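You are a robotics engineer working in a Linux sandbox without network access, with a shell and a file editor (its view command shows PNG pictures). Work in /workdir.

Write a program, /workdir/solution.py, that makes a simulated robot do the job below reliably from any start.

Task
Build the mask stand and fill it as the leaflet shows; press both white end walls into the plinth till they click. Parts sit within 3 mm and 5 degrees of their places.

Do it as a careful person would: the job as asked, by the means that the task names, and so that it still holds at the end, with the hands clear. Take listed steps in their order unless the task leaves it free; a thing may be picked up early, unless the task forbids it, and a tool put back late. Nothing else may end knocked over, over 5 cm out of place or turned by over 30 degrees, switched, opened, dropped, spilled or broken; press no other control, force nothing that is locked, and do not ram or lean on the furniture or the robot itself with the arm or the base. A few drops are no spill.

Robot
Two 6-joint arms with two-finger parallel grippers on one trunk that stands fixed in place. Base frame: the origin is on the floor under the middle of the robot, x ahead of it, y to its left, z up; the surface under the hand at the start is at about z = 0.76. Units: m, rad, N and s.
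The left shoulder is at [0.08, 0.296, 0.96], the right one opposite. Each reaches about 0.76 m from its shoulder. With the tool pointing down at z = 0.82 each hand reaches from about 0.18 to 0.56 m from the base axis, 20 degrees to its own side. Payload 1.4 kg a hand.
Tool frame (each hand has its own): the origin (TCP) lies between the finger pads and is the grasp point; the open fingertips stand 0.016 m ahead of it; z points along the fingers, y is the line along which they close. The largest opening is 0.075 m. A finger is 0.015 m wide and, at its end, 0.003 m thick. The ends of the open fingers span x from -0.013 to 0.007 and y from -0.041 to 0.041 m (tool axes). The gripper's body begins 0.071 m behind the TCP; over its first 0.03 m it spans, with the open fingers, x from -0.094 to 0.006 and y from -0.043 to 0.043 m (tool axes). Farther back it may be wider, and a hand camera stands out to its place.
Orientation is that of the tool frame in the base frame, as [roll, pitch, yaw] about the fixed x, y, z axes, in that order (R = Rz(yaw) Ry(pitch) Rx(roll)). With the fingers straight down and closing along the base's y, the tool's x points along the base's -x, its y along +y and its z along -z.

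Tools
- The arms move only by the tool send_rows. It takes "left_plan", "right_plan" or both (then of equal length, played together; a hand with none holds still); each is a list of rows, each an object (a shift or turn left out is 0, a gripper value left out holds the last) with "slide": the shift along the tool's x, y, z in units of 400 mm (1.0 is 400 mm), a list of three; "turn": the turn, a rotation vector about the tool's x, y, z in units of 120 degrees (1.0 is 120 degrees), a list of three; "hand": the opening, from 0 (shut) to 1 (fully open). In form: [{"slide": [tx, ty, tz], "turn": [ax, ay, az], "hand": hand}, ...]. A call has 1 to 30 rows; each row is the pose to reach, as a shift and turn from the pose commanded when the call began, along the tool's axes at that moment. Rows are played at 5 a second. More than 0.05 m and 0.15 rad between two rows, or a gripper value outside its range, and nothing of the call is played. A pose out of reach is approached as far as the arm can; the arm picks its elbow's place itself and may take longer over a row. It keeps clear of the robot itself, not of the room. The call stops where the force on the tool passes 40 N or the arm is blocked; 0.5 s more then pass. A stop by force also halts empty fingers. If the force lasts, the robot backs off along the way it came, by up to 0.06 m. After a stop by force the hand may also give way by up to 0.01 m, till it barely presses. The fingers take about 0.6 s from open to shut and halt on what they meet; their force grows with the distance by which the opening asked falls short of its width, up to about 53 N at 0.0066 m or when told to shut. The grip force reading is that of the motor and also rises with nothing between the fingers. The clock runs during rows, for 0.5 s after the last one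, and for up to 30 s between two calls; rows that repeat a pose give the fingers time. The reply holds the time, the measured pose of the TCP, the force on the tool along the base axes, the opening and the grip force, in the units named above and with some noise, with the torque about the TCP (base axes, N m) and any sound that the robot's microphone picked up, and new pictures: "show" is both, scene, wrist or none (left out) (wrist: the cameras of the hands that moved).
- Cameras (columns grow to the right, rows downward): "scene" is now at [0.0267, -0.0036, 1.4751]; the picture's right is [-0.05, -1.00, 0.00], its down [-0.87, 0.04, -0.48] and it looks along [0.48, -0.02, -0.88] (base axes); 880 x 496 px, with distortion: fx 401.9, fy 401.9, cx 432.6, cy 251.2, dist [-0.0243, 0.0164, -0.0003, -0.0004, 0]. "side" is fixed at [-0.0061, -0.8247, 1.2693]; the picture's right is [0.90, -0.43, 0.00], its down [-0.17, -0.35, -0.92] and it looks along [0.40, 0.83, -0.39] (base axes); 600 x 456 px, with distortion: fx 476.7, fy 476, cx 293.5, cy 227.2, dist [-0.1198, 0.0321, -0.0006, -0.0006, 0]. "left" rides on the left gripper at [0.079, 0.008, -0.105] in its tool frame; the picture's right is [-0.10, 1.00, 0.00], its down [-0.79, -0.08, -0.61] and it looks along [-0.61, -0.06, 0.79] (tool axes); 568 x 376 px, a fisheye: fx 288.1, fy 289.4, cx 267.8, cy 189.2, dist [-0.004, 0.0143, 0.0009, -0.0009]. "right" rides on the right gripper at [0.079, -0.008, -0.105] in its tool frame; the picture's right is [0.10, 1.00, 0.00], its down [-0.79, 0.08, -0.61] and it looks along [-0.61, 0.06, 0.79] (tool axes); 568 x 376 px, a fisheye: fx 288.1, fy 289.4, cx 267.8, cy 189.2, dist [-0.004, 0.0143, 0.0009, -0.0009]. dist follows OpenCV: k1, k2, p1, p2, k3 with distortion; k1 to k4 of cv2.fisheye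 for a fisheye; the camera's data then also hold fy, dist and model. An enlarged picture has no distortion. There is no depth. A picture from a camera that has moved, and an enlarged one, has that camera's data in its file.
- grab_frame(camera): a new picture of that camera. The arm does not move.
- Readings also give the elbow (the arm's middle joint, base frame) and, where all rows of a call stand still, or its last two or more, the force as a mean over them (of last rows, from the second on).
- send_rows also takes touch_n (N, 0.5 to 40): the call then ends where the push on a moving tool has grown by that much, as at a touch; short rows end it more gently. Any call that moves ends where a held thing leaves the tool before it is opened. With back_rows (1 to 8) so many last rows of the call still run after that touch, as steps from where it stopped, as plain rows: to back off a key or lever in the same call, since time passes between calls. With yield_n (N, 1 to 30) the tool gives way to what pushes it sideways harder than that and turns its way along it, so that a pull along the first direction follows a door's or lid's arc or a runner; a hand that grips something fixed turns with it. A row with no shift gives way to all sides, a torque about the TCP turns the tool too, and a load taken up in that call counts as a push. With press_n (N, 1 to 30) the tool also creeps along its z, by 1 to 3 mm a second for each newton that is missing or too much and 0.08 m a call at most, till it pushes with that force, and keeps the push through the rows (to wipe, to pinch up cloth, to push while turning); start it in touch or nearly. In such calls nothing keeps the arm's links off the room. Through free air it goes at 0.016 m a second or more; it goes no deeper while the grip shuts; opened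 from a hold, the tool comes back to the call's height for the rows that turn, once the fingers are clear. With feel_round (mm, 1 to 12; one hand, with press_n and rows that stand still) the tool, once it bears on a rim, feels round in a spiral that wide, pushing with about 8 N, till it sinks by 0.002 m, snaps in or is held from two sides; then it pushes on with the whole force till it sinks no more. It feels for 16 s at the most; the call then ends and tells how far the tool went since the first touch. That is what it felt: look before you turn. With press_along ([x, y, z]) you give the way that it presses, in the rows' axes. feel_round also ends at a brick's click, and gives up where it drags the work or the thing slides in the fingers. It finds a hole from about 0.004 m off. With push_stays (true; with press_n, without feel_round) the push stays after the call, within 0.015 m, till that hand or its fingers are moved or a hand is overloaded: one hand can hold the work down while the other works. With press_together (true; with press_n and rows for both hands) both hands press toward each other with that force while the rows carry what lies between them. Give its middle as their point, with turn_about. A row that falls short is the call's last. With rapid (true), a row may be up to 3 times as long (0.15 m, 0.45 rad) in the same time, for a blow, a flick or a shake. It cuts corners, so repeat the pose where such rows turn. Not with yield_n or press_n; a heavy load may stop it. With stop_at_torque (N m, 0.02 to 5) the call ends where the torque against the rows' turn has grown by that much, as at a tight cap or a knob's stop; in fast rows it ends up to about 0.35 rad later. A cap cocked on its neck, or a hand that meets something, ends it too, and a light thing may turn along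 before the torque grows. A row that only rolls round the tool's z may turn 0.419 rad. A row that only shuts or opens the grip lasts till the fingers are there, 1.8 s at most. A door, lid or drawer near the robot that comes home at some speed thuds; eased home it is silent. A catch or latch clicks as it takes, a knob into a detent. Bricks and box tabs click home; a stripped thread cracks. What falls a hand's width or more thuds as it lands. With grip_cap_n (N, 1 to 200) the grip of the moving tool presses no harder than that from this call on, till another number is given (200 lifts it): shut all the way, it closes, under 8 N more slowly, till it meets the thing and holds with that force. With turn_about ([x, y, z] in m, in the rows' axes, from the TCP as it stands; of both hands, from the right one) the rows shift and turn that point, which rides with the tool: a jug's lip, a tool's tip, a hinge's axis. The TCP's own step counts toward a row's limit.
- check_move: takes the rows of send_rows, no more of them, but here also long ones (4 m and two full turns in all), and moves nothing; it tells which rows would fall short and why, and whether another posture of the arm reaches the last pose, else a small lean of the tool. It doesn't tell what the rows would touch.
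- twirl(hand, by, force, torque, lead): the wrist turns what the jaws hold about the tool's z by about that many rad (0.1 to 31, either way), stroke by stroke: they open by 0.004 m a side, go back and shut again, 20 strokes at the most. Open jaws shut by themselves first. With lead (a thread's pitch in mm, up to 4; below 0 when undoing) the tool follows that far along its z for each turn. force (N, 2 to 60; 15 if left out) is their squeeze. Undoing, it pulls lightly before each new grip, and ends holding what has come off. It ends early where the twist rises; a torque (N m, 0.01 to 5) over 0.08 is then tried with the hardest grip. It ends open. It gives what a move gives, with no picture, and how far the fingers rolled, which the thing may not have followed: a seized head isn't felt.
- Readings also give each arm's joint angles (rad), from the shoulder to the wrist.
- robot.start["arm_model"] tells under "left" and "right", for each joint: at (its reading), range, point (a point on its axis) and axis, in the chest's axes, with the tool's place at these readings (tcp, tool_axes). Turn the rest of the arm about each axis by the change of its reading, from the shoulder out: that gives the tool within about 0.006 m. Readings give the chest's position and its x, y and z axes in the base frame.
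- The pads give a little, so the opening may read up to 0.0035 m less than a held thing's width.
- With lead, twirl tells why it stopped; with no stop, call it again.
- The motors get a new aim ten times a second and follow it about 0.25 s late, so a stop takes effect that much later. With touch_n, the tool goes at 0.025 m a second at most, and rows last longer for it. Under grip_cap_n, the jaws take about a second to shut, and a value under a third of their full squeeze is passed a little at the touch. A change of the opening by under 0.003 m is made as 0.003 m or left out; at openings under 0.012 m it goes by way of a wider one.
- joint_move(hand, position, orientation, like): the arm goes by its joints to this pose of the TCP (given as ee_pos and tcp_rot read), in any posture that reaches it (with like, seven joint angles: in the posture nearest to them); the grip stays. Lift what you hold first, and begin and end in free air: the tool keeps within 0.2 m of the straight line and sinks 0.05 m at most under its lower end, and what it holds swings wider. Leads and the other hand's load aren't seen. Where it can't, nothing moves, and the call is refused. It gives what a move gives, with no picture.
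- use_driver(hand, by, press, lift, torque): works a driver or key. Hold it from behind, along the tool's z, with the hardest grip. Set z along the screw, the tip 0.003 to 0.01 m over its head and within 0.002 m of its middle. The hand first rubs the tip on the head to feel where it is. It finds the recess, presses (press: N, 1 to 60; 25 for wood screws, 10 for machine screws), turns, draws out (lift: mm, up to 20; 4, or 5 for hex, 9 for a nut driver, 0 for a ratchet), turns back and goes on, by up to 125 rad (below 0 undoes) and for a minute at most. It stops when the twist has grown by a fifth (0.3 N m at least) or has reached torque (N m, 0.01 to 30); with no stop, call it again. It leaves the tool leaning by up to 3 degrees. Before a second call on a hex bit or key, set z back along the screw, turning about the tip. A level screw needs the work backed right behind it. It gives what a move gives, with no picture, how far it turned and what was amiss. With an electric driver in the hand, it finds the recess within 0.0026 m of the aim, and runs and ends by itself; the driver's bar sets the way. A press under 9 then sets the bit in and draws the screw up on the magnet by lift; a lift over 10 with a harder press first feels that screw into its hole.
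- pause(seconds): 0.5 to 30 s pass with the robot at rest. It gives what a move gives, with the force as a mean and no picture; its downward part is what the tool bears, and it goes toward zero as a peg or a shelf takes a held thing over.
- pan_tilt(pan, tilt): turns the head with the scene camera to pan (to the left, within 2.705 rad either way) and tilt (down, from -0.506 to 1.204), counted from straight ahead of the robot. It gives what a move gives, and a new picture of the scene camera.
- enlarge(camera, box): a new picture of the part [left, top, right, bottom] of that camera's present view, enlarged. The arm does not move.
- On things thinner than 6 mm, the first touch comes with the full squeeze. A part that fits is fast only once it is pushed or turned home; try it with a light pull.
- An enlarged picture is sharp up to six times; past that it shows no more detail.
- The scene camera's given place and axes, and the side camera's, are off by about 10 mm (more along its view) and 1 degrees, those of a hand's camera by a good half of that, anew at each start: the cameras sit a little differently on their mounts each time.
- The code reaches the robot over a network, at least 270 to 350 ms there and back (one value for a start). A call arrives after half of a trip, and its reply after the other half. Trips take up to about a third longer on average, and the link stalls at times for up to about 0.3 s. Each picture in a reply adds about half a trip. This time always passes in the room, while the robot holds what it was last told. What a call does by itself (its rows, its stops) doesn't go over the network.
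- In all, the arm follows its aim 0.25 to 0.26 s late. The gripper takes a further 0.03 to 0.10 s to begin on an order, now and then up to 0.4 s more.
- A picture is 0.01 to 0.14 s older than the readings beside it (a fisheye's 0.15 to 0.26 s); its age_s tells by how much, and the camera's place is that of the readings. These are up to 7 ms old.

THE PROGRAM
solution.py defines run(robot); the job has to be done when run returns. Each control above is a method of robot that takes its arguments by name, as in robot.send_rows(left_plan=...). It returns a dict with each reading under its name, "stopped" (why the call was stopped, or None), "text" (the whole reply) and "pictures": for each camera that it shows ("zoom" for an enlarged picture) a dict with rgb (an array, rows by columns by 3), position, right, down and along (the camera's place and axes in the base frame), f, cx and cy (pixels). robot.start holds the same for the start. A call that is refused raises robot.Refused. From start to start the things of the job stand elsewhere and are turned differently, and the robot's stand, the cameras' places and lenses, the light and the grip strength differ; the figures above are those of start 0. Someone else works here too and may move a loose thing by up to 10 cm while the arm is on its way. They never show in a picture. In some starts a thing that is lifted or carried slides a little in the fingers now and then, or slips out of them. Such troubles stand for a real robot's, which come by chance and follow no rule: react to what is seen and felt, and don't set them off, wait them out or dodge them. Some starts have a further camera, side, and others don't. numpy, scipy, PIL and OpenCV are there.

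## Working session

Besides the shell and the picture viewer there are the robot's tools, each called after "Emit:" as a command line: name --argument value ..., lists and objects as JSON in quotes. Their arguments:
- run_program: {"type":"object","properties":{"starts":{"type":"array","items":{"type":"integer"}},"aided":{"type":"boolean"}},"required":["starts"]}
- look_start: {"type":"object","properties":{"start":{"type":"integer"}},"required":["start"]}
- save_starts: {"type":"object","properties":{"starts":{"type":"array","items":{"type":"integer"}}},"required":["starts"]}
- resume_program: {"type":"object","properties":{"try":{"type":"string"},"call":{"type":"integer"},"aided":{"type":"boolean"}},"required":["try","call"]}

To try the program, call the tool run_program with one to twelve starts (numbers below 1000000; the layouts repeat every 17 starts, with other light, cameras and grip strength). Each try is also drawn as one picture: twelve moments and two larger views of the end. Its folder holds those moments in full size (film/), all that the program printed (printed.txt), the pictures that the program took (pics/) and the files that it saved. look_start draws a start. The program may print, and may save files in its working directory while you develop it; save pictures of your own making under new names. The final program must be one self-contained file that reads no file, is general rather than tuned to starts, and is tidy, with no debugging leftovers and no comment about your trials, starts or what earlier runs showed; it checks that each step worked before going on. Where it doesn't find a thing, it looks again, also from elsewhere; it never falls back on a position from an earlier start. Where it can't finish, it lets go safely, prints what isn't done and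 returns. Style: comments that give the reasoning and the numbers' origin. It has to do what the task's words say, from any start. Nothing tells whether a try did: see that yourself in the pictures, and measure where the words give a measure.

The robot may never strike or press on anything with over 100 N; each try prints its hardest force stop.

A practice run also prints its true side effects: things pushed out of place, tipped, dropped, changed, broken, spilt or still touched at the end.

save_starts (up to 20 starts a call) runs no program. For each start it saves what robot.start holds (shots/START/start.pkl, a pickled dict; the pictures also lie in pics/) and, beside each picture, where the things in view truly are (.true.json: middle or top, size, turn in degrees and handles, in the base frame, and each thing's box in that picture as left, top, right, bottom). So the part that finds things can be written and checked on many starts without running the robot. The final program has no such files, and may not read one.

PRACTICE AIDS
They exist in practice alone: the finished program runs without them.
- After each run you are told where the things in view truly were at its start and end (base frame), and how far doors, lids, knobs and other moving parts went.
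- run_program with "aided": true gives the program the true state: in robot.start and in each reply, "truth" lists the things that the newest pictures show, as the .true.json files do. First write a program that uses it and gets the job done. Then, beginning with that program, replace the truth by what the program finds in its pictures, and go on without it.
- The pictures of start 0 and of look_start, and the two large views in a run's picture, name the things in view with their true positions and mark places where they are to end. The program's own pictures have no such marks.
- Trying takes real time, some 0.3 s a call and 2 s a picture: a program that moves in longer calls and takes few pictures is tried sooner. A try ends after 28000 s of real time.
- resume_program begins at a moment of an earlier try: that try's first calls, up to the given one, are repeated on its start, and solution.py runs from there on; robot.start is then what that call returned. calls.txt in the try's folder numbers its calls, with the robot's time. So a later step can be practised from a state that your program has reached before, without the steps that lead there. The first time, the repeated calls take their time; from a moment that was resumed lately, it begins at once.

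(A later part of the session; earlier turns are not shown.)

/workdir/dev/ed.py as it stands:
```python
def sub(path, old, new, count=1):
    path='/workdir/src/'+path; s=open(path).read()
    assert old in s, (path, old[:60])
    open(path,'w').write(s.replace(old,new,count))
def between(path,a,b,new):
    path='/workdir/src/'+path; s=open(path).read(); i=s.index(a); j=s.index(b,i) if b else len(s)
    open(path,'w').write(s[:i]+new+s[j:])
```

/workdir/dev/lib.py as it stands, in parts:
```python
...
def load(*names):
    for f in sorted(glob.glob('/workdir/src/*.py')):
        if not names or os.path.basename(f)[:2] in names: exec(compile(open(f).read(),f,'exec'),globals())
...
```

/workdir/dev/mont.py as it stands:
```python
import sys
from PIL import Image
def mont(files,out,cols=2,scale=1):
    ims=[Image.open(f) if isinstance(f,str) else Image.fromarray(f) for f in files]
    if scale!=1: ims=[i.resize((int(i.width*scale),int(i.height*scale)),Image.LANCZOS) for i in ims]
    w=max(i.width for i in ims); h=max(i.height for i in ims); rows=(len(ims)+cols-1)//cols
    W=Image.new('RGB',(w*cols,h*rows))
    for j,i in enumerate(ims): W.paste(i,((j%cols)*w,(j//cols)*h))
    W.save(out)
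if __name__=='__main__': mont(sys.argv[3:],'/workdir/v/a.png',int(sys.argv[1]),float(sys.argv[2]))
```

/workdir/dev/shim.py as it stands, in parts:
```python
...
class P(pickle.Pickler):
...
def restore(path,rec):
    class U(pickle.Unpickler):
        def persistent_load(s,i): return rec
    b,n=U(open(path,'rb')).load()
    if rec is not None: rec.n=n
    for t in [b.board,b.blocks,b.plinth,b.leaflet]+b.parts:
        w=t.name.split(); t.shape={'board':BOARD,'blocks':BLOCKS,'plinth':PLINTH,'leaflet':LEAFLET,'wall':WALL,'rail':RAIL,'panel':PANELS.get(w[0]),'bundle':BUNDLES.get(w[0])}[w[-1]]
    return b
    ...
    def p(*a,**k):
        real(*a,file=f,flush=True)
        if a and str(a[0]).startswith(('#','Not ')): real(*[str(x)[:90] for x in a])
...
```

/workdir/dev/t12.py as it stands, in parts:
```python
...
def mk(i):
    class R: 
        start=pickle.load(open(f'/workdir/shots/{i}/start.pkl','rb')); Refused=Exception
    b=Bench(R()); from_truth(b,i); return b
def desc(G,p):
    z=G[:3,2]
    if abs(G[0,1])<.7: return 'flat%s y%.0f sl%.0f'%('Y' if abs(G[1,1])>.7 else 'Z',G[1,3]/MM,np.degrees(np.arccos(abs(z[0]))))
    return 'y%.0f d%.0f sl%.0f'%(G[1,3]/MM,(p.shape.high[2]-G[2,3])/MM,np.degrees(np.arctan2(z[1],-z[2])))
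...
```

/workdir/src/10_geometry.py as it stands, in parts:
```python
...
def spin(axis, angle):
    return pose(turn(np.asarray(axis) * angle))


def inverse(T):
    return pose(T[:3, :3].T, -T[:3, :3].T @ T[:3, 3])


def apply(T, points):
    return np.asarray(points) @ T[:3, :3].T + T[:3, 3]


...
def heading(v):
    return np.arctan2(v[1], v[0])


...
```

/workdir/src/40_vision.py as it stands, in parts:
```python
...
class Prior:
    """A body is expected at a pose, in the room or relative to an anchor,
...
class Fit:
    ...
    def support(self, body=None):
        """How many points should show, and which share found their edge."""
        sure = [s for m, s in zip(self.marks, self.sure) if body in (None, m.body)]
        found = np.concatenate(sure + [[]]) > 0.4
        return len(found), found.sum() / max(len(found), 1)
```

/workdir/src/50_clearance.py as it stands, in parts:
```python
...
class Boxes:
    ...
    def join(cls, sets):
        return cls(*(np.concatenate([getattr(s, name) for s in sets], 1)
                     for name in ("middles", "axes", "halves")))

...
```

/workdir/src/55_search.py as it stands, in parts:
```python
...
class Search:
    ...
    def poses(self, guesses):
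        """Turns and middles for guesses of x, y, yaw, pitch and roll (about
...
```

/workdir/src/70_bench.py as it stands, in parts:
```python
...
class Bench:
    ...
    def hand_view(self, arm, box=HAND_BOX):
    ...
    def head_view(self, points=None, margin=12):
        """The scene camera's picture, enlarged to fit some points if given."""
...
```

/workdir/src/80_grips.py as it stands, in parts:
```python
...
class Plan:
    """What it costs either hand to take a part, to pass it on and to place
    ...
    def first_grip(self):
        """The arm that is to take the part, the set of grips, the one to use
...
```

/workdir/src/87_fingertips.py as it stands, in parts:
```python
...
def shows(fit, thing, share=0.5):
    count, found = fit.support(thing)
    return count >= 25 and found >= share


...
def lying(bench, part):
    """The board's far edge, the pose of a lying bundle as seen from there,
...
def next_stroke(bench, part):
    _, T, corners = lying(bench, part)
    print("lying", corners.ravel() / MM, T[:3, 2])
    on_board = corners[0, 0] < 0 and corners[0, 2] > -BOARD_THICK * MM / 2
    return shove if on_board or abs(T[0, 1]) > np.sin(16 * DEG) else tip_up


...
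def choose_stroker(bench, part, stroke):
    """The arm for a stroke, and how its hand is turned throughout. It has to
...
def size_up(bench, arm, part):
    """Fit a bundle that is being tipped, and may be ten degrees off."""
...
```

```bash
cd /workdir; cat src/20_kinematics.py; sed -n 296,352p runs/041_start83/log.txt | cut -c1-200
```

```text
# ------------------------------------------------------------- kinematics

class Chain:
    """The joints of one arm, as robot.start["arm_model"] gives them.

    A swivel carries three parallel hinges (shoulder, elbow, wrist), then come
    a sideways hinge and the roll, whose axes cross. So the joint angles of a
    tool pose follow in closed form, for many poses at once.
    """

    USED = [0, 1, 3, 4, 5, 6]  # the model's third joint is a locked dummy

    def __init__(self, model, chest):
        self.rest = np.array(model["at"])[self.USED]
        self.limits = np.array(model["range"])[self.USED]
        self.points = apply(chest, np.array(model["point"])[self.USED])
        self.axes = unit(np.array(model["axis"])[self.USED] @ chest[:3, :3].T)
        axes = Rotation.from_matrix(np.array(model["tool_axes"]).T)
        self.tool = chest @ pose(axes.as_matrix(), model["tcp"])
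        self.shoulder = self.points[1]
        roll, axis = self.points[5], self.axes[5]
        self.cross = roll + axis * ((self.points[4] - roll) @ axis)
        self.cross_in_tool = apply(inverse(self.tool), self.cross)

    def forward(self, q):
        """The tool's pose for each row of joint angles."""
        T = self.tool
        turns = (np.reshape(q, (-1, 6)) - self.rest).T
        for point, axis, angle in zip(self.points[::-1], self.axes[::-1],
                                      turns[::-1]):
            step = np.tile(np.eye(4), (len(angle), 1, 1))
            step[:, :3, :3] = Rotation.from_rotvec(np.outer(angle, axis)).as_matrix()
            step[:, :3, 3] = point - step[:, :3, :3] @ point
            T = step @ T
        return T

    def jacobian(self, q):
        """How the tool is nudged by a turn of each joint."""
        here, *there = self.forward(q + 1e-4 * np.eye(7, 6, -1))
        return np.array([gap(here, T) for T in there]).T / 1e-4

    def solve(self, poses):
        """Joint angles, and the places of elbow, wrist and axis crossing."""
        T = np.asarray(poses).reshape(-1, 4, 4)
        swivel, hinge = self.axes[0], self.axes[1]
        base, shoulder, elbow, wrist = self.points[:4]
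        level = np.array([1.0, 1.0, 0.0])
        cross = T[:, :3, 3] + T[:, :3, :3] @ self.cross_in_tool
        q0 = angle_about(swivel, (self.cross - base) * level,
                         (cross - base) * level)
        # Everything else is worked out with the swivel turned back.
        ahead = rotated(T[:, :3, 2], swivel, -q0)
        side = rotated(T[:, :3, 0], swivel, -q0)
        aim = base + rotated(cross - base, swivel, -q0)
        pitch = angle_about(hinge, np.cross(hinge, self.tool[:3, 2]),
                            np.cross(hinge, ahead))
        aim = aim - rotated(self.cross - wrist, hinge, pitch) - shoulder
        upper, fore = elbow - shoulder, wrist - elbow
        a, b = np.linalg.norm(upper), np.linalg.norm(fore)
        cosine = (np.sum(aim ** 2, 1) - a * a - b * b) / (2 * a * b)
        bend = angle_about(hinge, upper, fore)
        q2 = np.sign(bend) * np.arccos(np.clip(cosine, -1, 1)) - bend
        q1 = angle_about(hinge, upper + rotated(fore, hinge, q2), aim)
        q3 = wrapped(pitch - q1 - q2)
        sideways = rotated(self.axes[4], hinge, pitch)
        q4 = angle_about(sideways, rotated(self.tool[:3, 2], hinge, pitch),
                         ahead)
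        rolled = rotated(rotated(self.tool[:3, 0], hinge, pitch), sideways, q4)
        q5 = angle_about(ahead * np.sign(self.axes[5] @ self.tool[:3, 2]),
                         rolled, side)
        signs = np.r_[1, np.sign(self.axes[1:4] @ hinge), 1, 1]
        q = self.rest + np.stack([q0, q1, q2, q3, q4, q5], 1) * signs
        q[:, 5] = wrapped(q[:, 5])
        links = [shoulder + rotated(upper, hinge, q1), shoulder + aim]
        links = [base + rotated(p - base, swivel, q0) for p in links]
        return q, np.stack(links + [cross], 1)

    def spare(self, q):
        """The least distance (rad) to a joint's limit; below 0 out of reach.
        A nearly straight elbow follows badly, so that counts as a limit too."""
        slack = np.minimum(q - self.limits[:, 0], self.limits[:, 1] - q)
        return np.minimum(slack.min(1), q[:, 2] - 0.45)
again right wall 1 None
checkpoint 317 call 317
== t=846 ['yellow bundle']
319 l f q [-0.75 -0.06  1.67  1.22  1.55 -0.15] move [-1371  -880   876    93   393   770] err [-1 -3 -6  6  0 -2] sag [ 1 -3 -4  1  0  0] [-0.5 -0.1 2.2 | 0.1 -0.1 -0.1] 
lying [  4.26 125.68  -8.85   7.81 -24.24 -12.13] [0.97 0.02 0.23]
stroker left 8.9 [ 0.64 -0.51 -0.57] [ 0.31  0.86 -0.41]
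322 l f q [ 0.21  1.18  0.8   0.17  1.23 -1.35] move [  956  1248  -875 -1030  -324 -1194] err [  2  -9  10 -14   2   0] sag [ 0  1 -9  7 -1  0] [0.5 -1.4 4.2 | -0.1 -0.7 -0.0] 
  [324] look l d[8.8 5.3 -10.8 | 0.8 7.7 1.3] all:811/0.93 yellowb:309/0.92  0.5s
lying [  3.36 125.52  -9.25   6.33 -24.44 -10.63] [0.97 0.02 0.24]
325 l f q [ 0.22  1.18  1.03 -0.18  1.23 -1.36] move [  18   -1  241 -356    6  -16] err [  0   4 -17   5   0   0] sag [ 0 -1 -1  5 -1  0] [2.5 -0.2 3.4 | -0.1 -0.4 0.0] 
start [ 2.58 -0.33  3.29]
326 l f q [ 0.23  1.17  1.06 -0.18  1.23 -1.36] move [ 0 -4 17 -5  0  0] err [ 1 -4 16 -1 -3 -1] sag [ 0  1 -8  5  1  0] [-3.1 -0.5 -4.1 | 0.1 0.6 -0.3] 
start [-3.22 -0.46 -4.02]
327 l f q [ 0.23  1.18  1.03 -0.17  1.24 -1.36] move [ -1   4 -16   1   3   1] err [  2   0 -15   9   4   4] sag [-1  1 -2  1 -1 -2] [1.7 -1.4 4.2 | -0.1 -0.2 0.1] 
start [ 1.72 -1.49  4.12]
329 l c q [ 0.27  0.75  1.66 -0.35  1.27 -1.35] move [  44 -402  655  -96   33   37] err [ -4 -26 -21 -81  -5 -25] sag [-1  1 -2  1 -1 -2] [20.0 -3.5 41.2 | -1.1 -7.8 -0.7] 
end [ -3.86   1.94 -10.74]
sized 342 0.90
short 10.2 [ 13.08 126.03  -3.99  13.73 -23.97  -4.58] [-0.74  1.34 79.16]
332 l c q [ 0.27  0.72  1.72 -0.39  1.27 -1.34] move [ 11 -11  86  52  10  29] err [ -5 -18 -24 -94  -3 -25] sag [-1  1 -2  1 -1 -2] [22.1 -3.6 40.5 | -1.2 -8.2 -0.6] 
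sized 261 0.89
short 5.5 [  9.27 125.85 -11.16  13.32 -24.1  -11.19] [-2.28  1.44 86.88]
335 l c q [ 0.28  0.69  1.76 -0.4   1.28 -1.34] move [ 8  0 59 77  6 28] err [ -3 -24 -21 -85  -1 -24] sag [-1  1 -2  1 -1 -2] [20.7 -3.8 40.7 | -1.1 -7.9 -0.5] 
sized 255 0.91
short 0.2 [  9.63 125.97 -10.88  13.93 -23.97 -10.71] [-2.53  1.45 88.08]
338 l c q [ 0.28  0.69  1.76 -0.38  1.28 -1.34] move [  0 -21 -10  31   0   0] err [-2 14  3 -9  0 -5] sag [-1  1 -2  1 -1 -2] [-0.1 1.1 -7.0 | 0.3 0.3 -0.0] 
339 l c q [ 0.27  0.61  1.71 -0.25  1.28 -1.35] move [  1 -83 -44 120   0   4] err [-4  9 -2  6 -1 -6] sag [-1  1 -2  1 -1 -2] [0.2 2.1 -5.2 | 0.4 0.5 0.0] 
checkpoint 339 call 339
== t=902 ['yellow bundle']
341 l f q [-0.76 -0.05  1.67  1.21  1.55 -0.16] move [-1028  -671   -35  1455   269  1192] err [-3  4 -6  3  0 -2] sag [ 0 -1  1  0 -1 -1] [-0.1 1.2 0.5 | -0.0 0.1 0.1] 
cand yellow bundle 71 0.99 65 0.81 [666.35 106.6  777.57]
cand yellow bundle 73 0.90 55 0.84 [745.35 105.36 787.26]
cand leaflet 93 0.86 188 0.69 [754.86  11.   761.15]
lying [  3.88 126.98  -7.03   5.53 -22.97 -10.56] [0.99 0.01 0.12]
stroker left 11.8 [ 0.64 -0.51 -0.57] [ 0.31  0.86 -0.41]
345 l f q [ 0.2   1.14  0.96  0.08  1.21 -1.35] move [  951  1191  -715 -1133  -332 -1197] err [ 2  1  7  4  0 -2] sag [-1 -2 -2 -2 -1  0] [-2.4 -1.2 -4.5 | 0.2 0.6 -0.2] 
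  [347] look l d[4.3 2.5 -4.6 | 1.0 5.7 0.9] all:796/0.93 yellowb:298/0.93  0.6s
lying [  4.61 126.57  -8.33   4.79 -23.42  -9.85] [ 0.99 -0.    0.14]
348 l f q [ 0.22  1.25  0.91 -0.12  1.22 -1.35] move [  23  122  -48 -188   11    5] err [ -1  -8  -6 -10  -3   1] sag [0 2 1 2 0 0] [3.4 -0.3 10.2 | -0.4 -1.3 -0.0] 
start [ 3.77 -0.48  9.97]
349 l f q [ 0.22  1.26  0.89 -0.11  1.23 -1.35] move [ 1  8  6 10  3 -1] err [  1   4 -18   5   1   0] sag [-1  0  9  0  0  0] [2.6 -0.9 4.5 | -0.1 -0.5 -0.0] 
start [ 2.67 -0.98  4.42]
350 l f q [ 0.22  1.25  0.95 -0.12  1.22 -1.35] move [-1 -4 18 -5 -1  0] err [ -3  -6  33 -11  -2  -2] sag [1 3 0 5 1 1] [-4.3 2.9 -7.8 | 0.2 0.8 0.0] 
start [-4.44  2.94 -7.63]
  [352] heard: pop
352 l c q [ 0.26  0.79  1.65 -0.24  1.26 -1.31] move [  46 -466  711 -111   37   42] err [-3  3 -4 -6  2 -3] sag [1 3 0 5 1 1] [2.3 1.6 0.8 | 0.1 -0.5 0.1] 
end [-23.82   7.88 -48.99]
353 l c q [ 0.26  0.79  1.63 -0.2   1.26 -1.31] move [ -1 -13 -22  35  -1  -1] err [-1 11  2  6  1  0] sag [1 3 0 5 1 1] [-2.6 1.3 -8.6 | 0.3 1.1 0.1] 
354 l c q [ 0.23  0.66  1.74 -0.18  1.24 -1.33] move [ -24 -135  110   10  -19  -17] err [ 1 10  0  9 -3  1] sag [1 3 0 5 1 1] [-2.6 -0.7 -7.4 | 0.1 1.1 -0.2] 
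checkpoint 354 call 354
== t=956 ['yellow bundle']
356 l f q [-0.75 -0.05  1.67  1.21  1.54 -0.15] move [-990 -721  -70 1377  305 1175] err [ 2  6 -4  8 -4  0] sag [0 0 2 2 2 1] [0.4 -1.3 -0.8 | -0.5 0.3 -0.2] 
cand yellow bundle 70 0.97 48 0.77 [748.17 105.45 776.06]
cand yellow bundle 68 0.97 53 0.74 [663.53 105.98 776.07]
cand yellow bundle 94 0.56 37 0.64 [705.07 105.78 760.07]
cand leaflet 92 0.86 141 0.70 [764.85   8.77 761.02]
lying [ -1.49 126.18  -9.11   1.01 -23.78 -11.73] [ 1.    0.02 -0.01]
```

```bash
cd /workdir/dev; python3 mont.py 1 0.75 ../runs/041_start83/u331.jpg ../runs/041_start83/u334.jpg ../runs/041_start83/u337.jpg; cat ../runs/041_start83/calls.txt | sed -n 325,345p | cut -c1-150
```

```text
325 871.5 s send_rows
326 874.7 s send_rows
327 878.1 s send_rows
328 884.9 s send_rows
329 887.6 s send_rows
330 887.9 s enlarge
331 888.3 s enlarge
332 891.5 s send_rows
333 891.9 s enlarge
334 892.3 s enlarge
335 894.9 s send_rows
336 895.2 s enlarge
337 895.6 s enlarge
338 899.6 s send_rows
339 902.0 s send_rows
340 908.9 s send_rows
341 910.1 s send_rows
342 910.5 s enlarge
343 913.3 s enlarge
344 923.2 s send_rows
345 926.7 s send_rows
```

View /workdir/v/a.png

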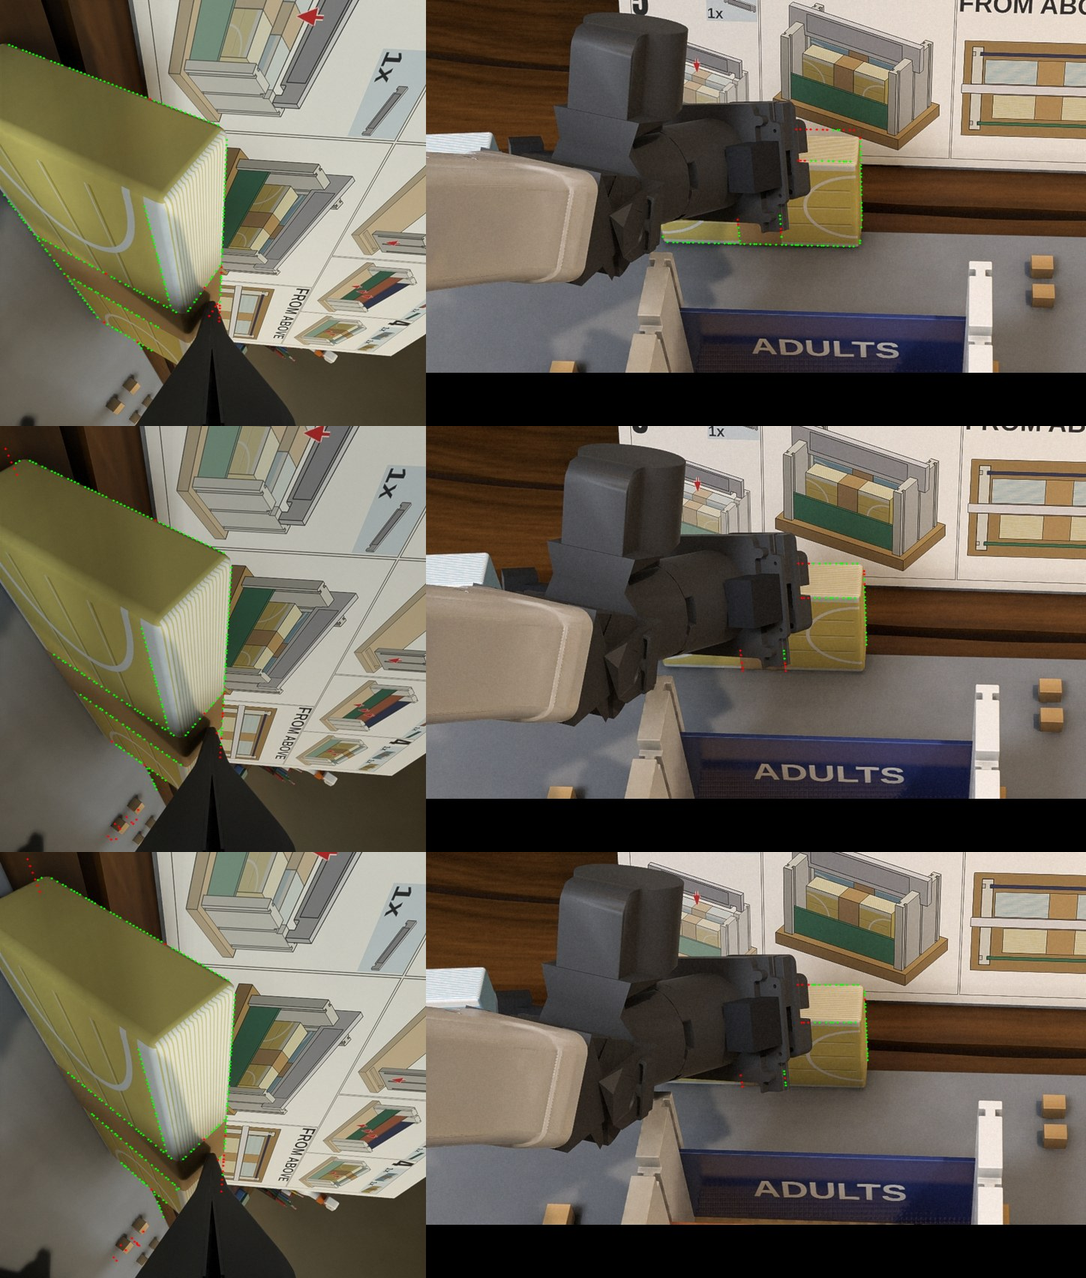

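```bash
cd /workdir/dev; cat t29.py stand.py; sed -n 1,40p t12.py; cat lib.py layouts.py | head -90
```

```text
from t12 import *
for i in map(int,sys.argv[1:]):
    b=mk(i); p=[p for p in b.bundles if p.T[2,2]<.9][0]; print('---',i)
    for o in b.walls+b.panels+([b.bundles[0]] if p is b.bundles[1] else []): o.T=b.plinth.T@o.place
    for n in range(4):
        _,T,c=lying(b,p); on=c[0,0]<0 and c[0,2]>-.005; ask=abs(T[0,1])>np.sin(16*DEG)
        kind=next_stroke(b,p); s=kind(b,p); t=time.time()
        print(kind.__name__,c.ravel()/MM,s.spot/MM,len(s.poses),s.poses[-1][:3,3]-s.poses[0][:3,3])
        try: choose_stroker(b,p,s)
        except Trouble as e: print(e)
        p.T=s.poses[-1]
        if kind is tip_up: break
        _,T,c=lying(b,p)
        if c[0,0]>0: p.T=at(*p.T[:2,3],.776)@spin(Z,heading(p.T[:3,1])-90*DEG)@spin(Y,90*DEG)
    p.T=upright(p.T,BOARD_Z); print(p.T[:3,3]); arm,g,h,l=Plan(b,p).first_grip(); print(arm.side,desc(h,p),l,'%.0fs'%(time.time()-t))
import sys; sys.path.insert(0,'/workdir/dev')
import shim; from shim import *
def run(robot):
    real=lib.get_ready
    def gr(b):
        real(b); p=[p for p in b.bundles if p.T is None or p.T[2,2]<.7][0]
        survey(b); stand_up(b,p); print('# stood',fmt(gap(b.board.T@at(.155),p.T))); raise Trouble('x')
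    lib.get_ready=gr; lib.print=lambda *a:None if str(a[0]).startswith('Not done') else print(*a)
    full(robot)
from shim import *
def mk(i):
    class R: 
        start=pickle.load(open(f'/workdir/shots/{i}/start.pkl','rb')); Refused=Exception
    b=Bench(R()); from_truth(b,i); return b
def desc(G,p):
    z=G[:3,2]
    if abs(G[0,1])<.7: return 'flat%s y%.0f sl%.0f'%('Y' if abs(G[1,1])>.7 else 'Z',G[1,3]/MM,np.degrees(np.arccos(abs(z[0]))))
    return 'y%.0f d%.0f sl%.0f'%(G[1,3]/MM,(p.shape.high[2]-G[2,3])/MM,np.degrees(np.arctan2(z[1],-z[2])))
def one(i):
    b=mk(i); out=[]; t=time.time(); cost=[]; lib.print=lambda *a:cost.append(a[-1])
    for p in b.parts:
        g=b.plinth.T@p.place
        if p.T[2,2]<.9 and p in b.bundles: out.append('lying')
        else:
          try:
            pl=Plan(b,p); arm,grips,hold,lean=pl.first_grip(); s=arm.side[0]+cost[-1]
            for _ in range(2):
                if grips.width==pl.fine.width and pl.placing(arm,hold[None]).min()<np.inf: break
                s+=' '+desc(hold,p)+(' lean%d'%lean if lean else '')
                arm.grip,arm.width=hold,grips.width; hold,M=pl.meeting(arm) or (hold,None); s+='' if M is not None else ' NOMEET'; arm=b.other(arm); grips=pl.fine; lean=0; s+=' > '+arm.side[0]+' '+desc(hold,p)
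            out.append(s)
          except Trouble as e: out.append(str(e)[:14])
        p.T=g
    return '%d '%i+' | '.join(out)+' %.0fs'%(time.time()-t)
if __name__=='__main__':
    from multiprocessing import Pool
    print('\n'.join(Pool(4).map(one,map(int,sys.argv[1:]),1)))
import pickle,glob,json,sys,os,time
from PIL import Image
def load(*names):
    for f in sorted(glob.glob('/workdir/src/*.py')):
        if not names or os.path.basename(f)[:2] in names: exec(compile(open(f).read(),f,'exec'),globals())
def campose(p): return pose(Rotation.from_matrix(np.stack([p['right'],p['down'],p['along']],1)).as_matrix(),p['position'])
def readpic(f):
    p=json.load(open(f[:-4]+'.json')); p['rgb']=np.array(Image.open(f).convert('RGB')); return p
def draw(view,bodies,solids=None,scale=1):
    im=cv2.resize(view.rgb.astype(np.uint8),None,fx=scale,fy=scale,interpolation=cv2.INTER_CUBIC)
    placed=[(b.shape,b.T) for b in (solids or bodies)]
    for b in bodies:
        m=Marks(view,b,placed)
        if not len(m): continue
        o,s=m.edges(3); sure=match(o,s,np.zeros(len(m)),1.0)[1]
        for p,k in zip(m.pixels,sure):
            cv2.circle(im,tuple((((p+0.5)*scale-0.5)*16).astype(int)),int(14),(0,255,0) if k>0.4 else (255,0,0),-1,cv2.LINE_AA,4)
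    return im
from mont import mont
from lib import *
def truth_pose(t,shape):
    # part frame: x thickness, y length
    yaw=t['yaw']*DEG+(0 if 'wall' in t['name'] else 90*DEG)
    R=spin(Z,yaw)
    if t['tilt']>5:
        if R[0,0]<0: R=spin(Z,yaw+np.pi)
        R=R@spin(Y,t['tilt']*DEG)
    return at(*t['centre'])@R@at(*-shape.middle)
def layout(i):
    seen={}
    for f in glob.glob(f'/workdir/shots/{i}/pics/*.true.json'):
        for t in json.load(open(f))['things']: seen[(t['name'],tuple(t['centre']))]=t
    return things(seen.values())
def things(ts):
    out={}; walls=[]
    for t in ts:
        n=t['name']
        if n=='grey parts board': out['board']=at(t['centre'][0],t['centre'][1],0.7705)
        elif n=='mask stand plinth': out['plinth']=truth_pose(t,PLINTH)
        elif n=='header rail': out['rail']=truth_pose(t,RAIL)
        elif n.endswith('panel'): out[n]=truth_pose(t,PANELS[n.split()[0]])
        elif n.endswith('bundle'): out[n.split()[0]+' bundle']=truth_pose(t,BUNDLES[n.split()[0]])
        elif 'wall' in n: walls.append(truth_pose(t,WALL))
    for k,w in enumerate(sorted(walls,key=lambda T:-T[1,3])): out[f'wall {k+1}']=w
    return out
SH={'board':BOARD,'plinth':PLINTH,'rail':RAIL,'wall 1':WALL,'wall 2':WALL,**{c+' panel':s for c,s in PANELS.items()},**{c+' bundle':s for c,s in BUNDLES.items()}}
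```

```bash
cd /workdir/dev; cat > t44.py <<'E'
from t12 import *
def two(i):
  out=[]
  for built in (0,1):
    b=mk(i); p=[p for p in b.bundles if p.T[2,2]<.9][0]; log=[]; lib.print=lambda *a:log.append(' '.join(map(str,a[1:]))) if a[0] in('stroker','plan') else None
    if built:
        for o in b.walls+b.panels+([b.bundles[0]] if p is b.bundles[1] else []): o.T=b.plinth.T@o.place
    else: log.append(str(p.T[:3,3])+str(p.T[:3,2])+'edge %.3f'%(b.board.T[0,3]+.155))
    for n in range(4):
        kind=next_stroke(b,p); s=kind(b,p); log.append(kind.__name__)
        try: choose_stroker(b,p,s)
        except Trouble as e: pass
        p.T=s.poses[-1]
        if kind is tip_up: break
        _,T,c=lying(b,p)
        if c[0,0]>0: p.T=at(*p.T[:2,3],.776)@spin(Z,heading(p.T[:3,1])-90*DEG)@spin(Y,90*DEG)
    out.append('%d %d '%(i,built)+' '.join(log))
  return '\n'.join(out)
if __name__=='__main__':
    from multiprocessing import Pool
    print('\n'.join(Pool(2).map(two,map(int,sys.argv[1:]),1)))
E
python3 t44.py 0 5 12 13 15 16
```

```text
0 0 [0.52 0.18 0.78][1. 0. 0.]edge 0.520 tip_up left 3.2 [ 0.23  0.11 -0.97] [-0.06 -0.99 -0.13]
0 1 tip_up left 3.2 [ 0.23  0.11 -0.97] [-0.06 -0.99 -0.13]
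5 0 [0.58 0.18 0.79][ 0.97 -0.21 -0.1 ]edge 0.570 shove left 1.7 [ 0.49 -0.11 -0.87] [ 0.22  0.98 -0.  ] tip_up left 5.8 [ 0.48  0.15 -0.87] [-0.15 -0.96 -0.25]
5 1 shove left 1.5 [ 0.57  0.08 -0.82] [-0.77  0.4  -0.5 ] tip_up left 5.8 [ 0.48  0.15 -0.87] [-0.15 -0.96 -0.25]
12 0 [0.57 0.02 0.78][ 0.98 -0.02  0.19]edge 0.570 tip_up left 4.1 [ 0.29 -0.77 -0.57] [ 0.29  0.64 -0.71]
12 1 tip_up left 4.1 [ 0.29 -0.77 -0.57] [ 0.29  0.64 -0.71]
13 0 [0.53 0.27 0.77][ 0.94 -0.05  0.34]edge 0.520 tip_up left 1.4 [ 0.26 -0.01 -0.97] [-0.05 -1.   -0.  ]
13 1 tip_up left 1.4 [ 0.26 -0.01 -0.97] [-0.05 -1.   -0.  ]
15 0 [0.67 0.13 0.77][0.93 0.   0.36]edge 0.670 tip_up left 6.3 [ 0.76  0.05 -0.64] [ 0.07 -1.   -0.  ]
15 1 tip_up left 6.3 [ 0.76  0.05 -0.64] [ 0.07 -1.   -0.  ]
16 0 [0.55 0.39 0.79][ 0.91 -0.41 -0.07]edge 0.520 shove left 1.2 [ 0.25  0.04 -0.97] [-0.33 -0.94 -0.13] tip_up left 4.4 [ 0.37  0.21 -0.91] [ 0.03 -0.98 -0.21]
16 1 shove left 1.1 [ 0.5  -0.29 -0.82] [-0.5  -0.87 -0.  ] tip_up left 4.4 [ 0.37  0.21 -0.91] [ 0.03 -0.98 -0.21]
```

```bash
cd /workdir/runs/041_start83; ls | grep -v "^o[0-9]\|^cp_\|^u[0-9]"; ls film; grep -n "cand yellow\|cand leaf" log.txt | head; cd ../../dev; python3 - <<'E'
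from shim import *
for n in sorted(glob.glob('/workdir/runs/041_start83/cp_*.pkl'))[:8]:
    b=restore(n,None); p=b.bundles[0]; print(n[-7:],p.T[:3,3],p.T[:3,2],b.leaflet.T[:3,3],b.leaflet.T[:3,2],b.board.T[:3,3])
for t in json.load(open(glob.glob('/workdir/shots/15/pics/*scene.true.json')[0]))['things']:
    if 'bundle' in t['name'] or 'leaf' in t['name']: print(t)
E
python3 mont.py 2 0.9 ../runs/041_start83/o324.jpg ../runs/041_start83/o347.jpg
```

```text
calls.txt
film
film.png
log.txt
pics
printed.txt
solution.py
trace.txt
00_0s.png
01_64s.png
02_111s.png
03_146s.png
04_216s.png
05_312s.png
06_438s.png
07_614s.png
08_846s.png
09_998s.png
10_1171s.png
11_1317s.png
7:cand leaflet 101 0.77 125 0.71 [751.44  14.44 761.22]
8:cand leaflet 82 0.72 46 0.83 [1023.03    7.14  760.58]
9:cand leaflet 99 0.59 35 0.77 [753.06 113.04 760.88]
10:cand leaflet 99 0.78 41 0.64 [761.65  -2.82 760.89]
17:cand yellow bundle 77 0.97 70 0.82 [664.07 104.53 777.83]
18:cand yellow bundle 100 0.63 51 0.74 [683.05 104.9  768.9 ]
19:cand yellow bundle 93 0.66 54 0.58 [694.41 106.17 764.07]
326:cand yellow bundle 71 0.99 65 0.81 [666.35 106.6  777.57]
327:cand yellow bundle 73 0.90 55 0.84 [745.35 105.36 787.26]
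328:cand leaflet 93 0.86 188 0.69 [754.86  11.   761.15]
014.pkl [0.67 0.11 0.78] [ 0.97 -0.    0.23] [0.75 0.02 0.76] [ 0.48 -0.01  0.88] [0.51 0.06 0.77]
064.pkl [0.67 0.11 0.78] [ 0.97 -0.    0.23] [0.75 0.02 0.76] [ 0.48 -0.01  0.88] [0.51 0.06 0.77]
150.pkl [0.67 0.11 0.78] [ 0.97 -0.    0.23] [0.75 0.02 0.76] [ 0.48 -0.01  0.88] [0.51 0.06 0.77]
200.pkl [0.67 0.11 0.78] [ 0.97 -0.    0.23] [0.75 0.02 0.76] [ 0.48 -0.01  0.88] [0.51 0.06 0.77]
247.pkl [0.67 0.11 0.78] [ 0.97 -0.    0.23] [0.75 0.02 0.76] [ 0.48 -0.01  0.88] [0.51 0.06 0.77]
317.pkl [0.67 0.11 0.78] [ 0.97 -0.    0.23] [0.75 0.02 0.76] [ 0.48 -0.01  0.88] [0.51 0.06 0.77]Traceback (most recent call last):
  File "<stdin>", line 3, in <module>
TypeError: 'NoneType' object is not subscriptable
```

View /workdir/v/a.png

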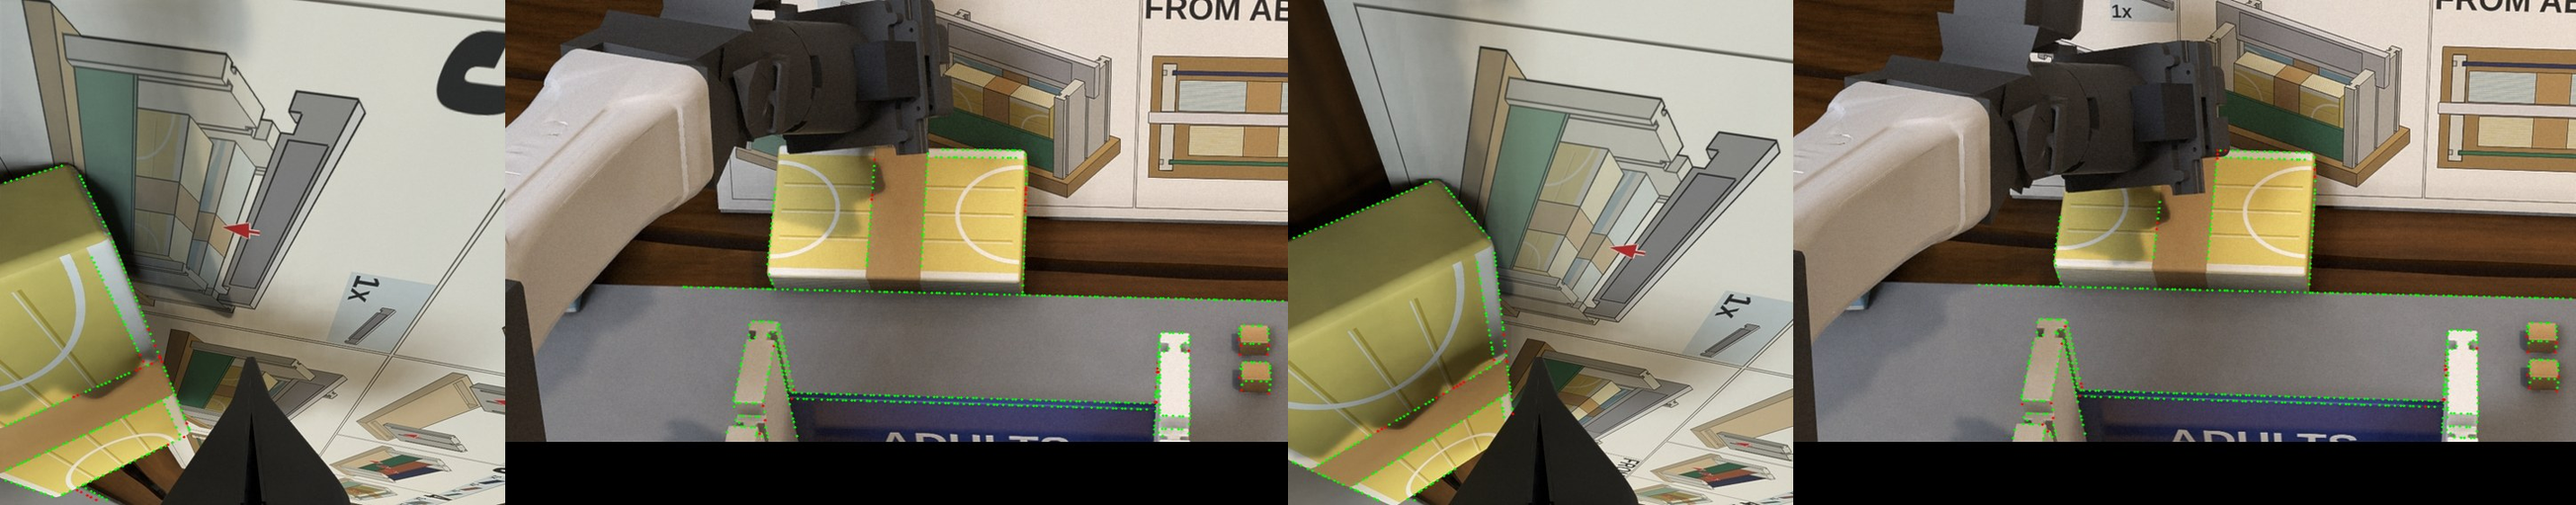

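```bash
cd /workdir/dev; python3 - <<'E'
from ed import *
between('87_fingertips.py','def size_up','def set_upright','''def size_up(bench, arm, part):
    """Fit a bundle that is being tipped, and may be ten degrees off. Its foot
    bears on the board's edge, so it can only turn about that and slide on it."""
    views = [bench.hand_view(arm), bench.head_view(part.corners, 30)]
    hand = Prior(arm.camera, arm.camera.T, 2, 0.5)
    for deg, tries in ((7, 300), (2, 60)):
        T = lying(bench, part)[1]
        x, _, z = apply(inverse(T), T[1, 3] * Y)
        part.T = part.T @ at(z=z)
        fit = Fit(views, bench.things, bench.things, [part, arm.camera],
                  [hand, Prior(part, part.T, (2, 2, 0.3), (0.3, deg, 1), about=at(x))], tries)
    print("sized", "%d %.2f" % fit.support(part))
    return shows(fit, part, 0.65)


''')
E
grep -n "plan blue bundle" ../runs/041_start79/log.txt | head -1; awk '/plan blue bundle/{c++} c==1' ../runs/041_start79/log.txt | head -22 | cut -c1-220; ls ../runs/041_start79/pics | grep "^3[89]"; grep -h "lean" ../runs/04*/log.txt | head
```

```text
350:plan blue bundle 10.7
plan blue bundle 10.7
385 l f q [0.18 0.84 1.03 0.83 1.6  1.59] move [ 917  906 -647 -426   82 1845] err [ 1 -1  5 -8  0  1] sag [-1 -3 -4 -2 -1 -1] [0.5 -0.9 -0.4 | -0.1 -0.2 -0.0] 
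  [387] look l d[0.2 -0.0 0.3 | -0.1 -0.5 -0.1] all:773/0.92 bluebun:526/0.96  0.4s
388 l f q [0.17 0.98 1.02 0.69 1.6  1.58] move [  -3  140  -11 -127    6   -6] err [ -1  -4   3 -10  -2  -2] sag [-1 -1 -5  3 -1  0] [1.6 -0.2 1.9 | -0.1 -0.6 -0.1] 
  [389] look l d[1.3 1.4 -0.1 | 0.2 0.2 0.2] all:214/0.96 bluebun:209/0.97  0.3s
390 l f q [0.17 0.98 1.04 0.69 1.59 1.58] move [-1 -2 11  0 -9 -3] err [ 0  1  5 -7 -2 -3] sag [-1 -1 -8  6  1  2] [-0.2 -0.4 -1.6 | -0.1 -0.0 -0.2] 
  [391] stopped in row 1 (left hand): the held thing left the tool; the commanded pose is now the measured one
trouble the left arm was stopped: stopped in row 1 (left hand): the held thing left the tool; the commanded pose is now the measured one
checkpoint 396 call 396
== t=1091 ['blue bundle']
398 l f q [-0.74 -0.05  1.67  1.27  1.53 -0.25] move [ -908 -1032   636   567   -63 -1833] err [ 1  2 -8  6  0  1] sag [-1 -2 -4  3  1  1] [0.5 -0.2 1.5 | -0.0 -0.0 -0.0] 
stale blue bundle 87 0.5057471264367817
cand blue bundle 100 0.95 64 0.72 [554.57 149.26 786.98]
cand blue bundle 92 0.96 66 0.70 [646.3  146.74 786.31]
lying [-120.44  150.02   -0.2  -117.72  324.99    0.27] [ 1.   -0.02 -0.  ]
stroker left 1.3 [ 0.57  0.01 -0.82] [-0.02  1.   -0.  ]
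401 l f q [ 0.49  0.57  1.87  0.16  1.86 -1.26] move [ 1224   617   203 -1113   328 -1013] err [ 0  4 -2 -3  1  1] sag [-1 -4 -3  5  0  1] [0.7 0.0 -0.9 | -0.0 -0.1 0.1] 
  [403] look l d[-0.5 -0.2 -0.7 | -0.2 0.2 -0.1] all:773/0.89 bluebun:292/0.86  0.5s
lying [-121.92  150.17    0.51 -119.46  325.15    0.24] [ 1.   -0.01 -0.  ]
404 l f q [ 0.46  0.71  1.79  0.08  1.84 -1.29] move [-29 143 -78 -73 -12 -29] err [ 1 -1  0  2  0  2] sag [-1 -4 -3  4  0  0] [-0.4 -0.1 0.2 | -0.0 0.1 0.1] 
start [-0.34 -0.1   0.22]
406 l c q [ 0.35  1.15  0.92  0.48  1.79 -1.39] move [-111  455 -881  399  -57 -100] err [  2 -15   7  -2   1   2] sag [-1 -4 -3  4  0  0] [0.5 -1.3 6.8 | -0.3 -0.6 0.0] 
384_zoom.json
384_zoom.png
385_zoom.json
385_zoom.png
388_zoom.json
388_zoom.png
389_zoom.json
389_zoom.png
391_zoom.json
391_zoom.png
392_zoom.json
392_zoom.png
```

```bash
cd /workdir/runs; grep -c "" 0[34]*/log.txt | wc -l; grep -n "left the tool\|thud" 0[234]*/log.txt | grep -v trouble | cut -c1-150 | head -40; grep -h "^trouble" 03[3-9]*/log.txt 04*/log.txt | cut -c1-70 | sort | uniq -c | sort -rn
```

```text
45
022_start36/log.txt:46:  [83] heard: thud
022_start36/log.txt:47:  [83] stopped in row 11 (right hand): the held thing left the tool; the commanded pose is now the measured one
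027_start54/log.txt:30:  [32] stopped in row 6 (right hand): the held thing left the tool; the commanded pose is now the measured one
032_start62/log.txt:486:  [599] stopped in row 1 (left hand): the held thing left the tool; the commanded pose is now the measured one
041_start77/log.txt:288:  [307] heard: thud
041_start77/log.txt:289:  [307] stopped in row 17 (right hand): the held thing left the tool; the commanded pose is now the measured one
041_start79/log.txt:356:  [391] stopped in row 1 (left hand): the held thing left the tool; the commanded pose is now the measured one
      6 trouble no hand can get at the lying yellow bundle
      5 trouble no hand can get at the lying blue bundle
      3 trouble the fingers missed the orange panel
      2 trouble the right arm finds no clear way
      2 trouble the fingers missed the blue panel
      2 trouble the blue panel is not where it was
      1 trouble the yellow bundle does not sit in its place
      1 trouble the right wall slid in the fingers
      1 trouble the right arm was stopped: stopped in row 17 (right hand): the
      1 trouble the right arm can't reach that far
      1 trouble the orange panel jams
      1 trouble the orange panel does not sit in its place
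      1 trouble the left wall slid in the fingers
      1 trouble the left arm was stopped: stopped in row 1 (left hand): the he
      1 trouble the left arm was stopped: out of reach
      1 trouble the left arm can't reach that far
      1 trouble the header rail slid in the fingers
      1 trouble the green panel jams
      1 trouble the green panel is not where it was
      1 trouble the blue panel does not sit in its place
      1 trouble no hand gets a good grip on the left wall
      1 trouble no hand can take the green panel to its place
```

```bash
cd /workdir/runs; sed -n 478,496p 032_start62/log.txt | cut -c1-170; sed -n 40,52p 022_start36/log.txt | cut -c1-170;  sed -n 24,36p 027_start54/log.txt | cut -c1-170; cd ../dev; cat > t45.py <<'E'
from t12 import *
def two(i):
    b=mk(i); out=[]; cost=[]; lib.print=lambda *a:cost.append(a[-1])
    for p in b.parts:
        g=b.plinth.T@p.place
        if p in b.bundles:
            if p.T[2,2]<.9:
                p.T=at(b.board.T[0,3]+.152,min(p.T[1,3],b.board.T[1,3]+.28),BOARD_Z)
            arm,grips,hold,lean=Plan(b,p).first_grip(); out.append('%s %s %s %s lean%d'%(p.T[:2,3],arm.side[0],cost[-1],desc(hold,p),lean))
        p.T=g
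    return '%2d '%i+' | '.join(out)
if __name__=='__main__':
    from multiprocessing import Pool
    print('\n'.join(Pool(2).map(two,map(int,sys.argv[1:]),1)))
E
time python3 t45.py $(seq 0 16)
```

```text
trouble the yellow bundle does not sit in its place
checkpoint 591 call 591
== t=1591 ['yellow bundle']
plan blue bundle 9.5
594 l f q [-0.07  0.98  0.83  0.92  1.16  1.36] move [ 635 1111 -906 -334 -368 1611] err [-1  0  5 -6 -1 -5] sag [-1 -6 -3 -2 -5 -1] [0.1 0.5 -1.1 | 0.0 -0.2 -0.2] 
  [596] look l d[-0.4 1.8 -0.1 | 0.1 0.8 0.3] all:970/0.84 bluebun:520/0.94  0.4s
597 l f q [-0.07  1.02  1.01  0.7   1.16  1.36] move [   2   43  177 -221   -6    3] err [ 0 -2  0 -2  2  1] sag [-2 -5 -3 -1 -6 -2] [0.7 0.2 1.0 | 0.1 -0.2 0.1] 
  [598] look l d[2.5 1.1 -0.6 | 0.3 -0.6 0.5] all:310/0.84 bluebun:241/0.92  0.3s
  [599] stopped in row 1 (left hand): the held thing left the tool; the commanded pose is now the measured one
trouble the left arm was stopped: stopped in row 1 (left hand): the held thing left the tool; the commanded pose is now the measured one
checkpoint 604 call 604
== t=1635 ['yellow bundle']
606 l f q [-0.71 -0.12  1.73  1.27  1.52 -0.25] move [ -637 -1133   715   570   387 -1609] err [ 0 -5  0  0 -8 -4] sag [-1 -3 -3 -1 -2  0] [0.5 -0.9 1.2 | -0.1 -0.5 -0.3]
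stale blue bundle 83 0.5180722891566265
cand blue bundle 80 0.97 61 0.75 [673.8  170.11 785.89]
cand blue bundle 77 0.97 57 0.73 [582.32 167.66 786.07]
plan yellow bundle 2.0
609 r f q [ 0.44  0.65  1.11  1.25  1.27 -1.1 ] move [ 1173   757  -605   -47  -283 -1000] err [ 4  2 -2  1 -2  6] sag [-2 -2 -2 -2 -1 -2] [-0.9 2.0 -0.0 | 0.1 0.2 -0.1] 
  [611] look r d[0.8 -2.0 1.2 | 0.1 -0.0 0.1] all:2363/0.81 yellowb:289/0.96  0.9s
stage 1 [-0.28  0.2   4.46 -0.56  0.2   4.92]
  [77] heard: snap
  [77] stopped in row 5 (right hand): the arm was blocked; the commanded pose is now the measured one
trouble the right arm was stopped: stopped in row 5 (right hand): the arm was blocked; the commanded pose is now the measured one
checkpoint 081 call 81
== t=242 ['left wall']
  [83] heard: thud
  [83] stopped in row 11 (right hand): the held thing left the tool; the commanded pose is now the measured one
trouble the right arm was stopped: stopped in row 11 (right hand): the held thing left the tool; the commanded pose is now the measured one
checkpoint 088 call 88
== t=260 ['left wall']
stale plinth 0 0.0
cand left wall 51 0.69 38 0.96 [633.5  -31.11 769.68]
checkpoint 017 call 17
== t=66 ['left wall']
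plan left wall 1.4
  [23] look r d[-1.4 2.9 1.0 | 0.4 -0.1 0.0] all:1842/0.92 leftwal:492/0.94  0.6s
  [25] look r d[0.0 -0.7 0.2 | 0.1 -0.2 -0.0] all:754/0.89 leftwal:334/0.88  0.4s
  [31] look r d[-0.1 0.1 -0.0 | -0.0 -0.0 -0.1] all:1751/0.91 leftwal:583/0.91  grip[0.0 0.0 -0.3 | -0.0 0.2 0.1] sd[0.1 0.1 0.1 | 0.0 0.1 0.0] 1.1s
  [32] stopped in row 6 (right hand): the held thing left the tool; the commanded pose is now the measured one
trouble the right arm was stopped: stopped in row 6 (right hand): the held thing left the tool; the commanded pose is now the measured one
checkpoint 037 call 37
== t=113 ['left wall']
cand left wall 147 0.81 103 0.94 [ 355.49 -249.31  770.49]
plan right wall 0.9
  [42] look r d[1.9 -0.8 0.6 | -0.3 0.2 -0.4] all:2016/0.94 rightwa:478/0.95  0.7s
 0 [0.45 0.19] l 1.5 y0 d4 sl-10 lean0 | [0.52 0.18] l 2.2 y15 d-1 sl-20 lean0
 1 [0.48 0.26] l 1.6 y0 d4 sl20 lean0 | [0.55 0.25] l 2.5 y15 d-1 sl30 lean0
 2 [0.62 0.04] r 2.6 y15 d4 sl-50 lean0 | [0.6  0.32] l 2.7 y0 d-1 sl40 lean0
 3 [0.49 0.06] l 1.7 y0 d4 sl20 lean0 | [0.56 0.32] l 2.4 y0 d-1 sl30 lean0
 4 [0.57 0.27] l 6.8 y0 d35 sl0 lean0 | [0.65 0.17] r 7.0 y60 d22 sl-60 lean12
 5 [0.47 0.21] l 1.6 y0 d4 sl-20 lean0 | [0.57 0.18] l 2.7 y0 d-1 sl-40 lean0
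 6 [0.53 0.17] l 2.0 y0 d4 sl20 lean0 | [0.59 0.21] l 6.8 y0 d22 sl-60 lean-12
 7 [ 0.47 -0.08] r 1.5 y0 d4 sl10 lean0 | [0.5 0.2] l 2.1 y15 d-1 sl-20 lean0
 8 [0.54 0.21] l 2.2 y-15 d4 sl-30 lean0 | [0.61 0.07] r 3.6 y-15 d-1 sl60 lean0
 9 [ 0.6  -0.12] r 5.8 y30 d12 sl-40 lean12 | [0.61 0.09] r 3.7 y15 d4 sl-60 lean0
10 [0.52 0.17] l 1.8 y0 d4 sl-30 lean0 | [0.61 0.06] l 4.5 y0 d-1 sl70 lean0
11 [0.58 0.22] l 7.5 y0 d12 sl20 lean0 | [0.64 0.17] l 9.3 y60 d22 sl-20 lean-24
12 [0.57 0.02] l 2.7 y15 d4 sl-50 lean0 | [0.5  0.22] l 2.4 y15 d-1 sl30 lean0
13 [0.45 0.24] l 1.4 y0 d4 sl-10 lean0 | [0.52 0.27] l 2.1 y0 d-1 sl-20 lean0
14 [0.5  0.27] l 1.5 y0 d4 sl-10 lean0 | [0.49 0.08] l 2.2 y-15 d-1 sl20 lean0
15 [0.67 0.13] l 8.6 y0 d22 sl-60 lean-24 | [0.65 0.41] l 9.2 y-60 d22 sl20 lean-24
16 [0.42 0.32] l 1.4 y0 d4 sl0 lean0 | [0.52 0.36] l 2.0 y0 d-1 sl20 lean0
real	1m5.094s
user	1m53.532s
sys	0m11.777s
```

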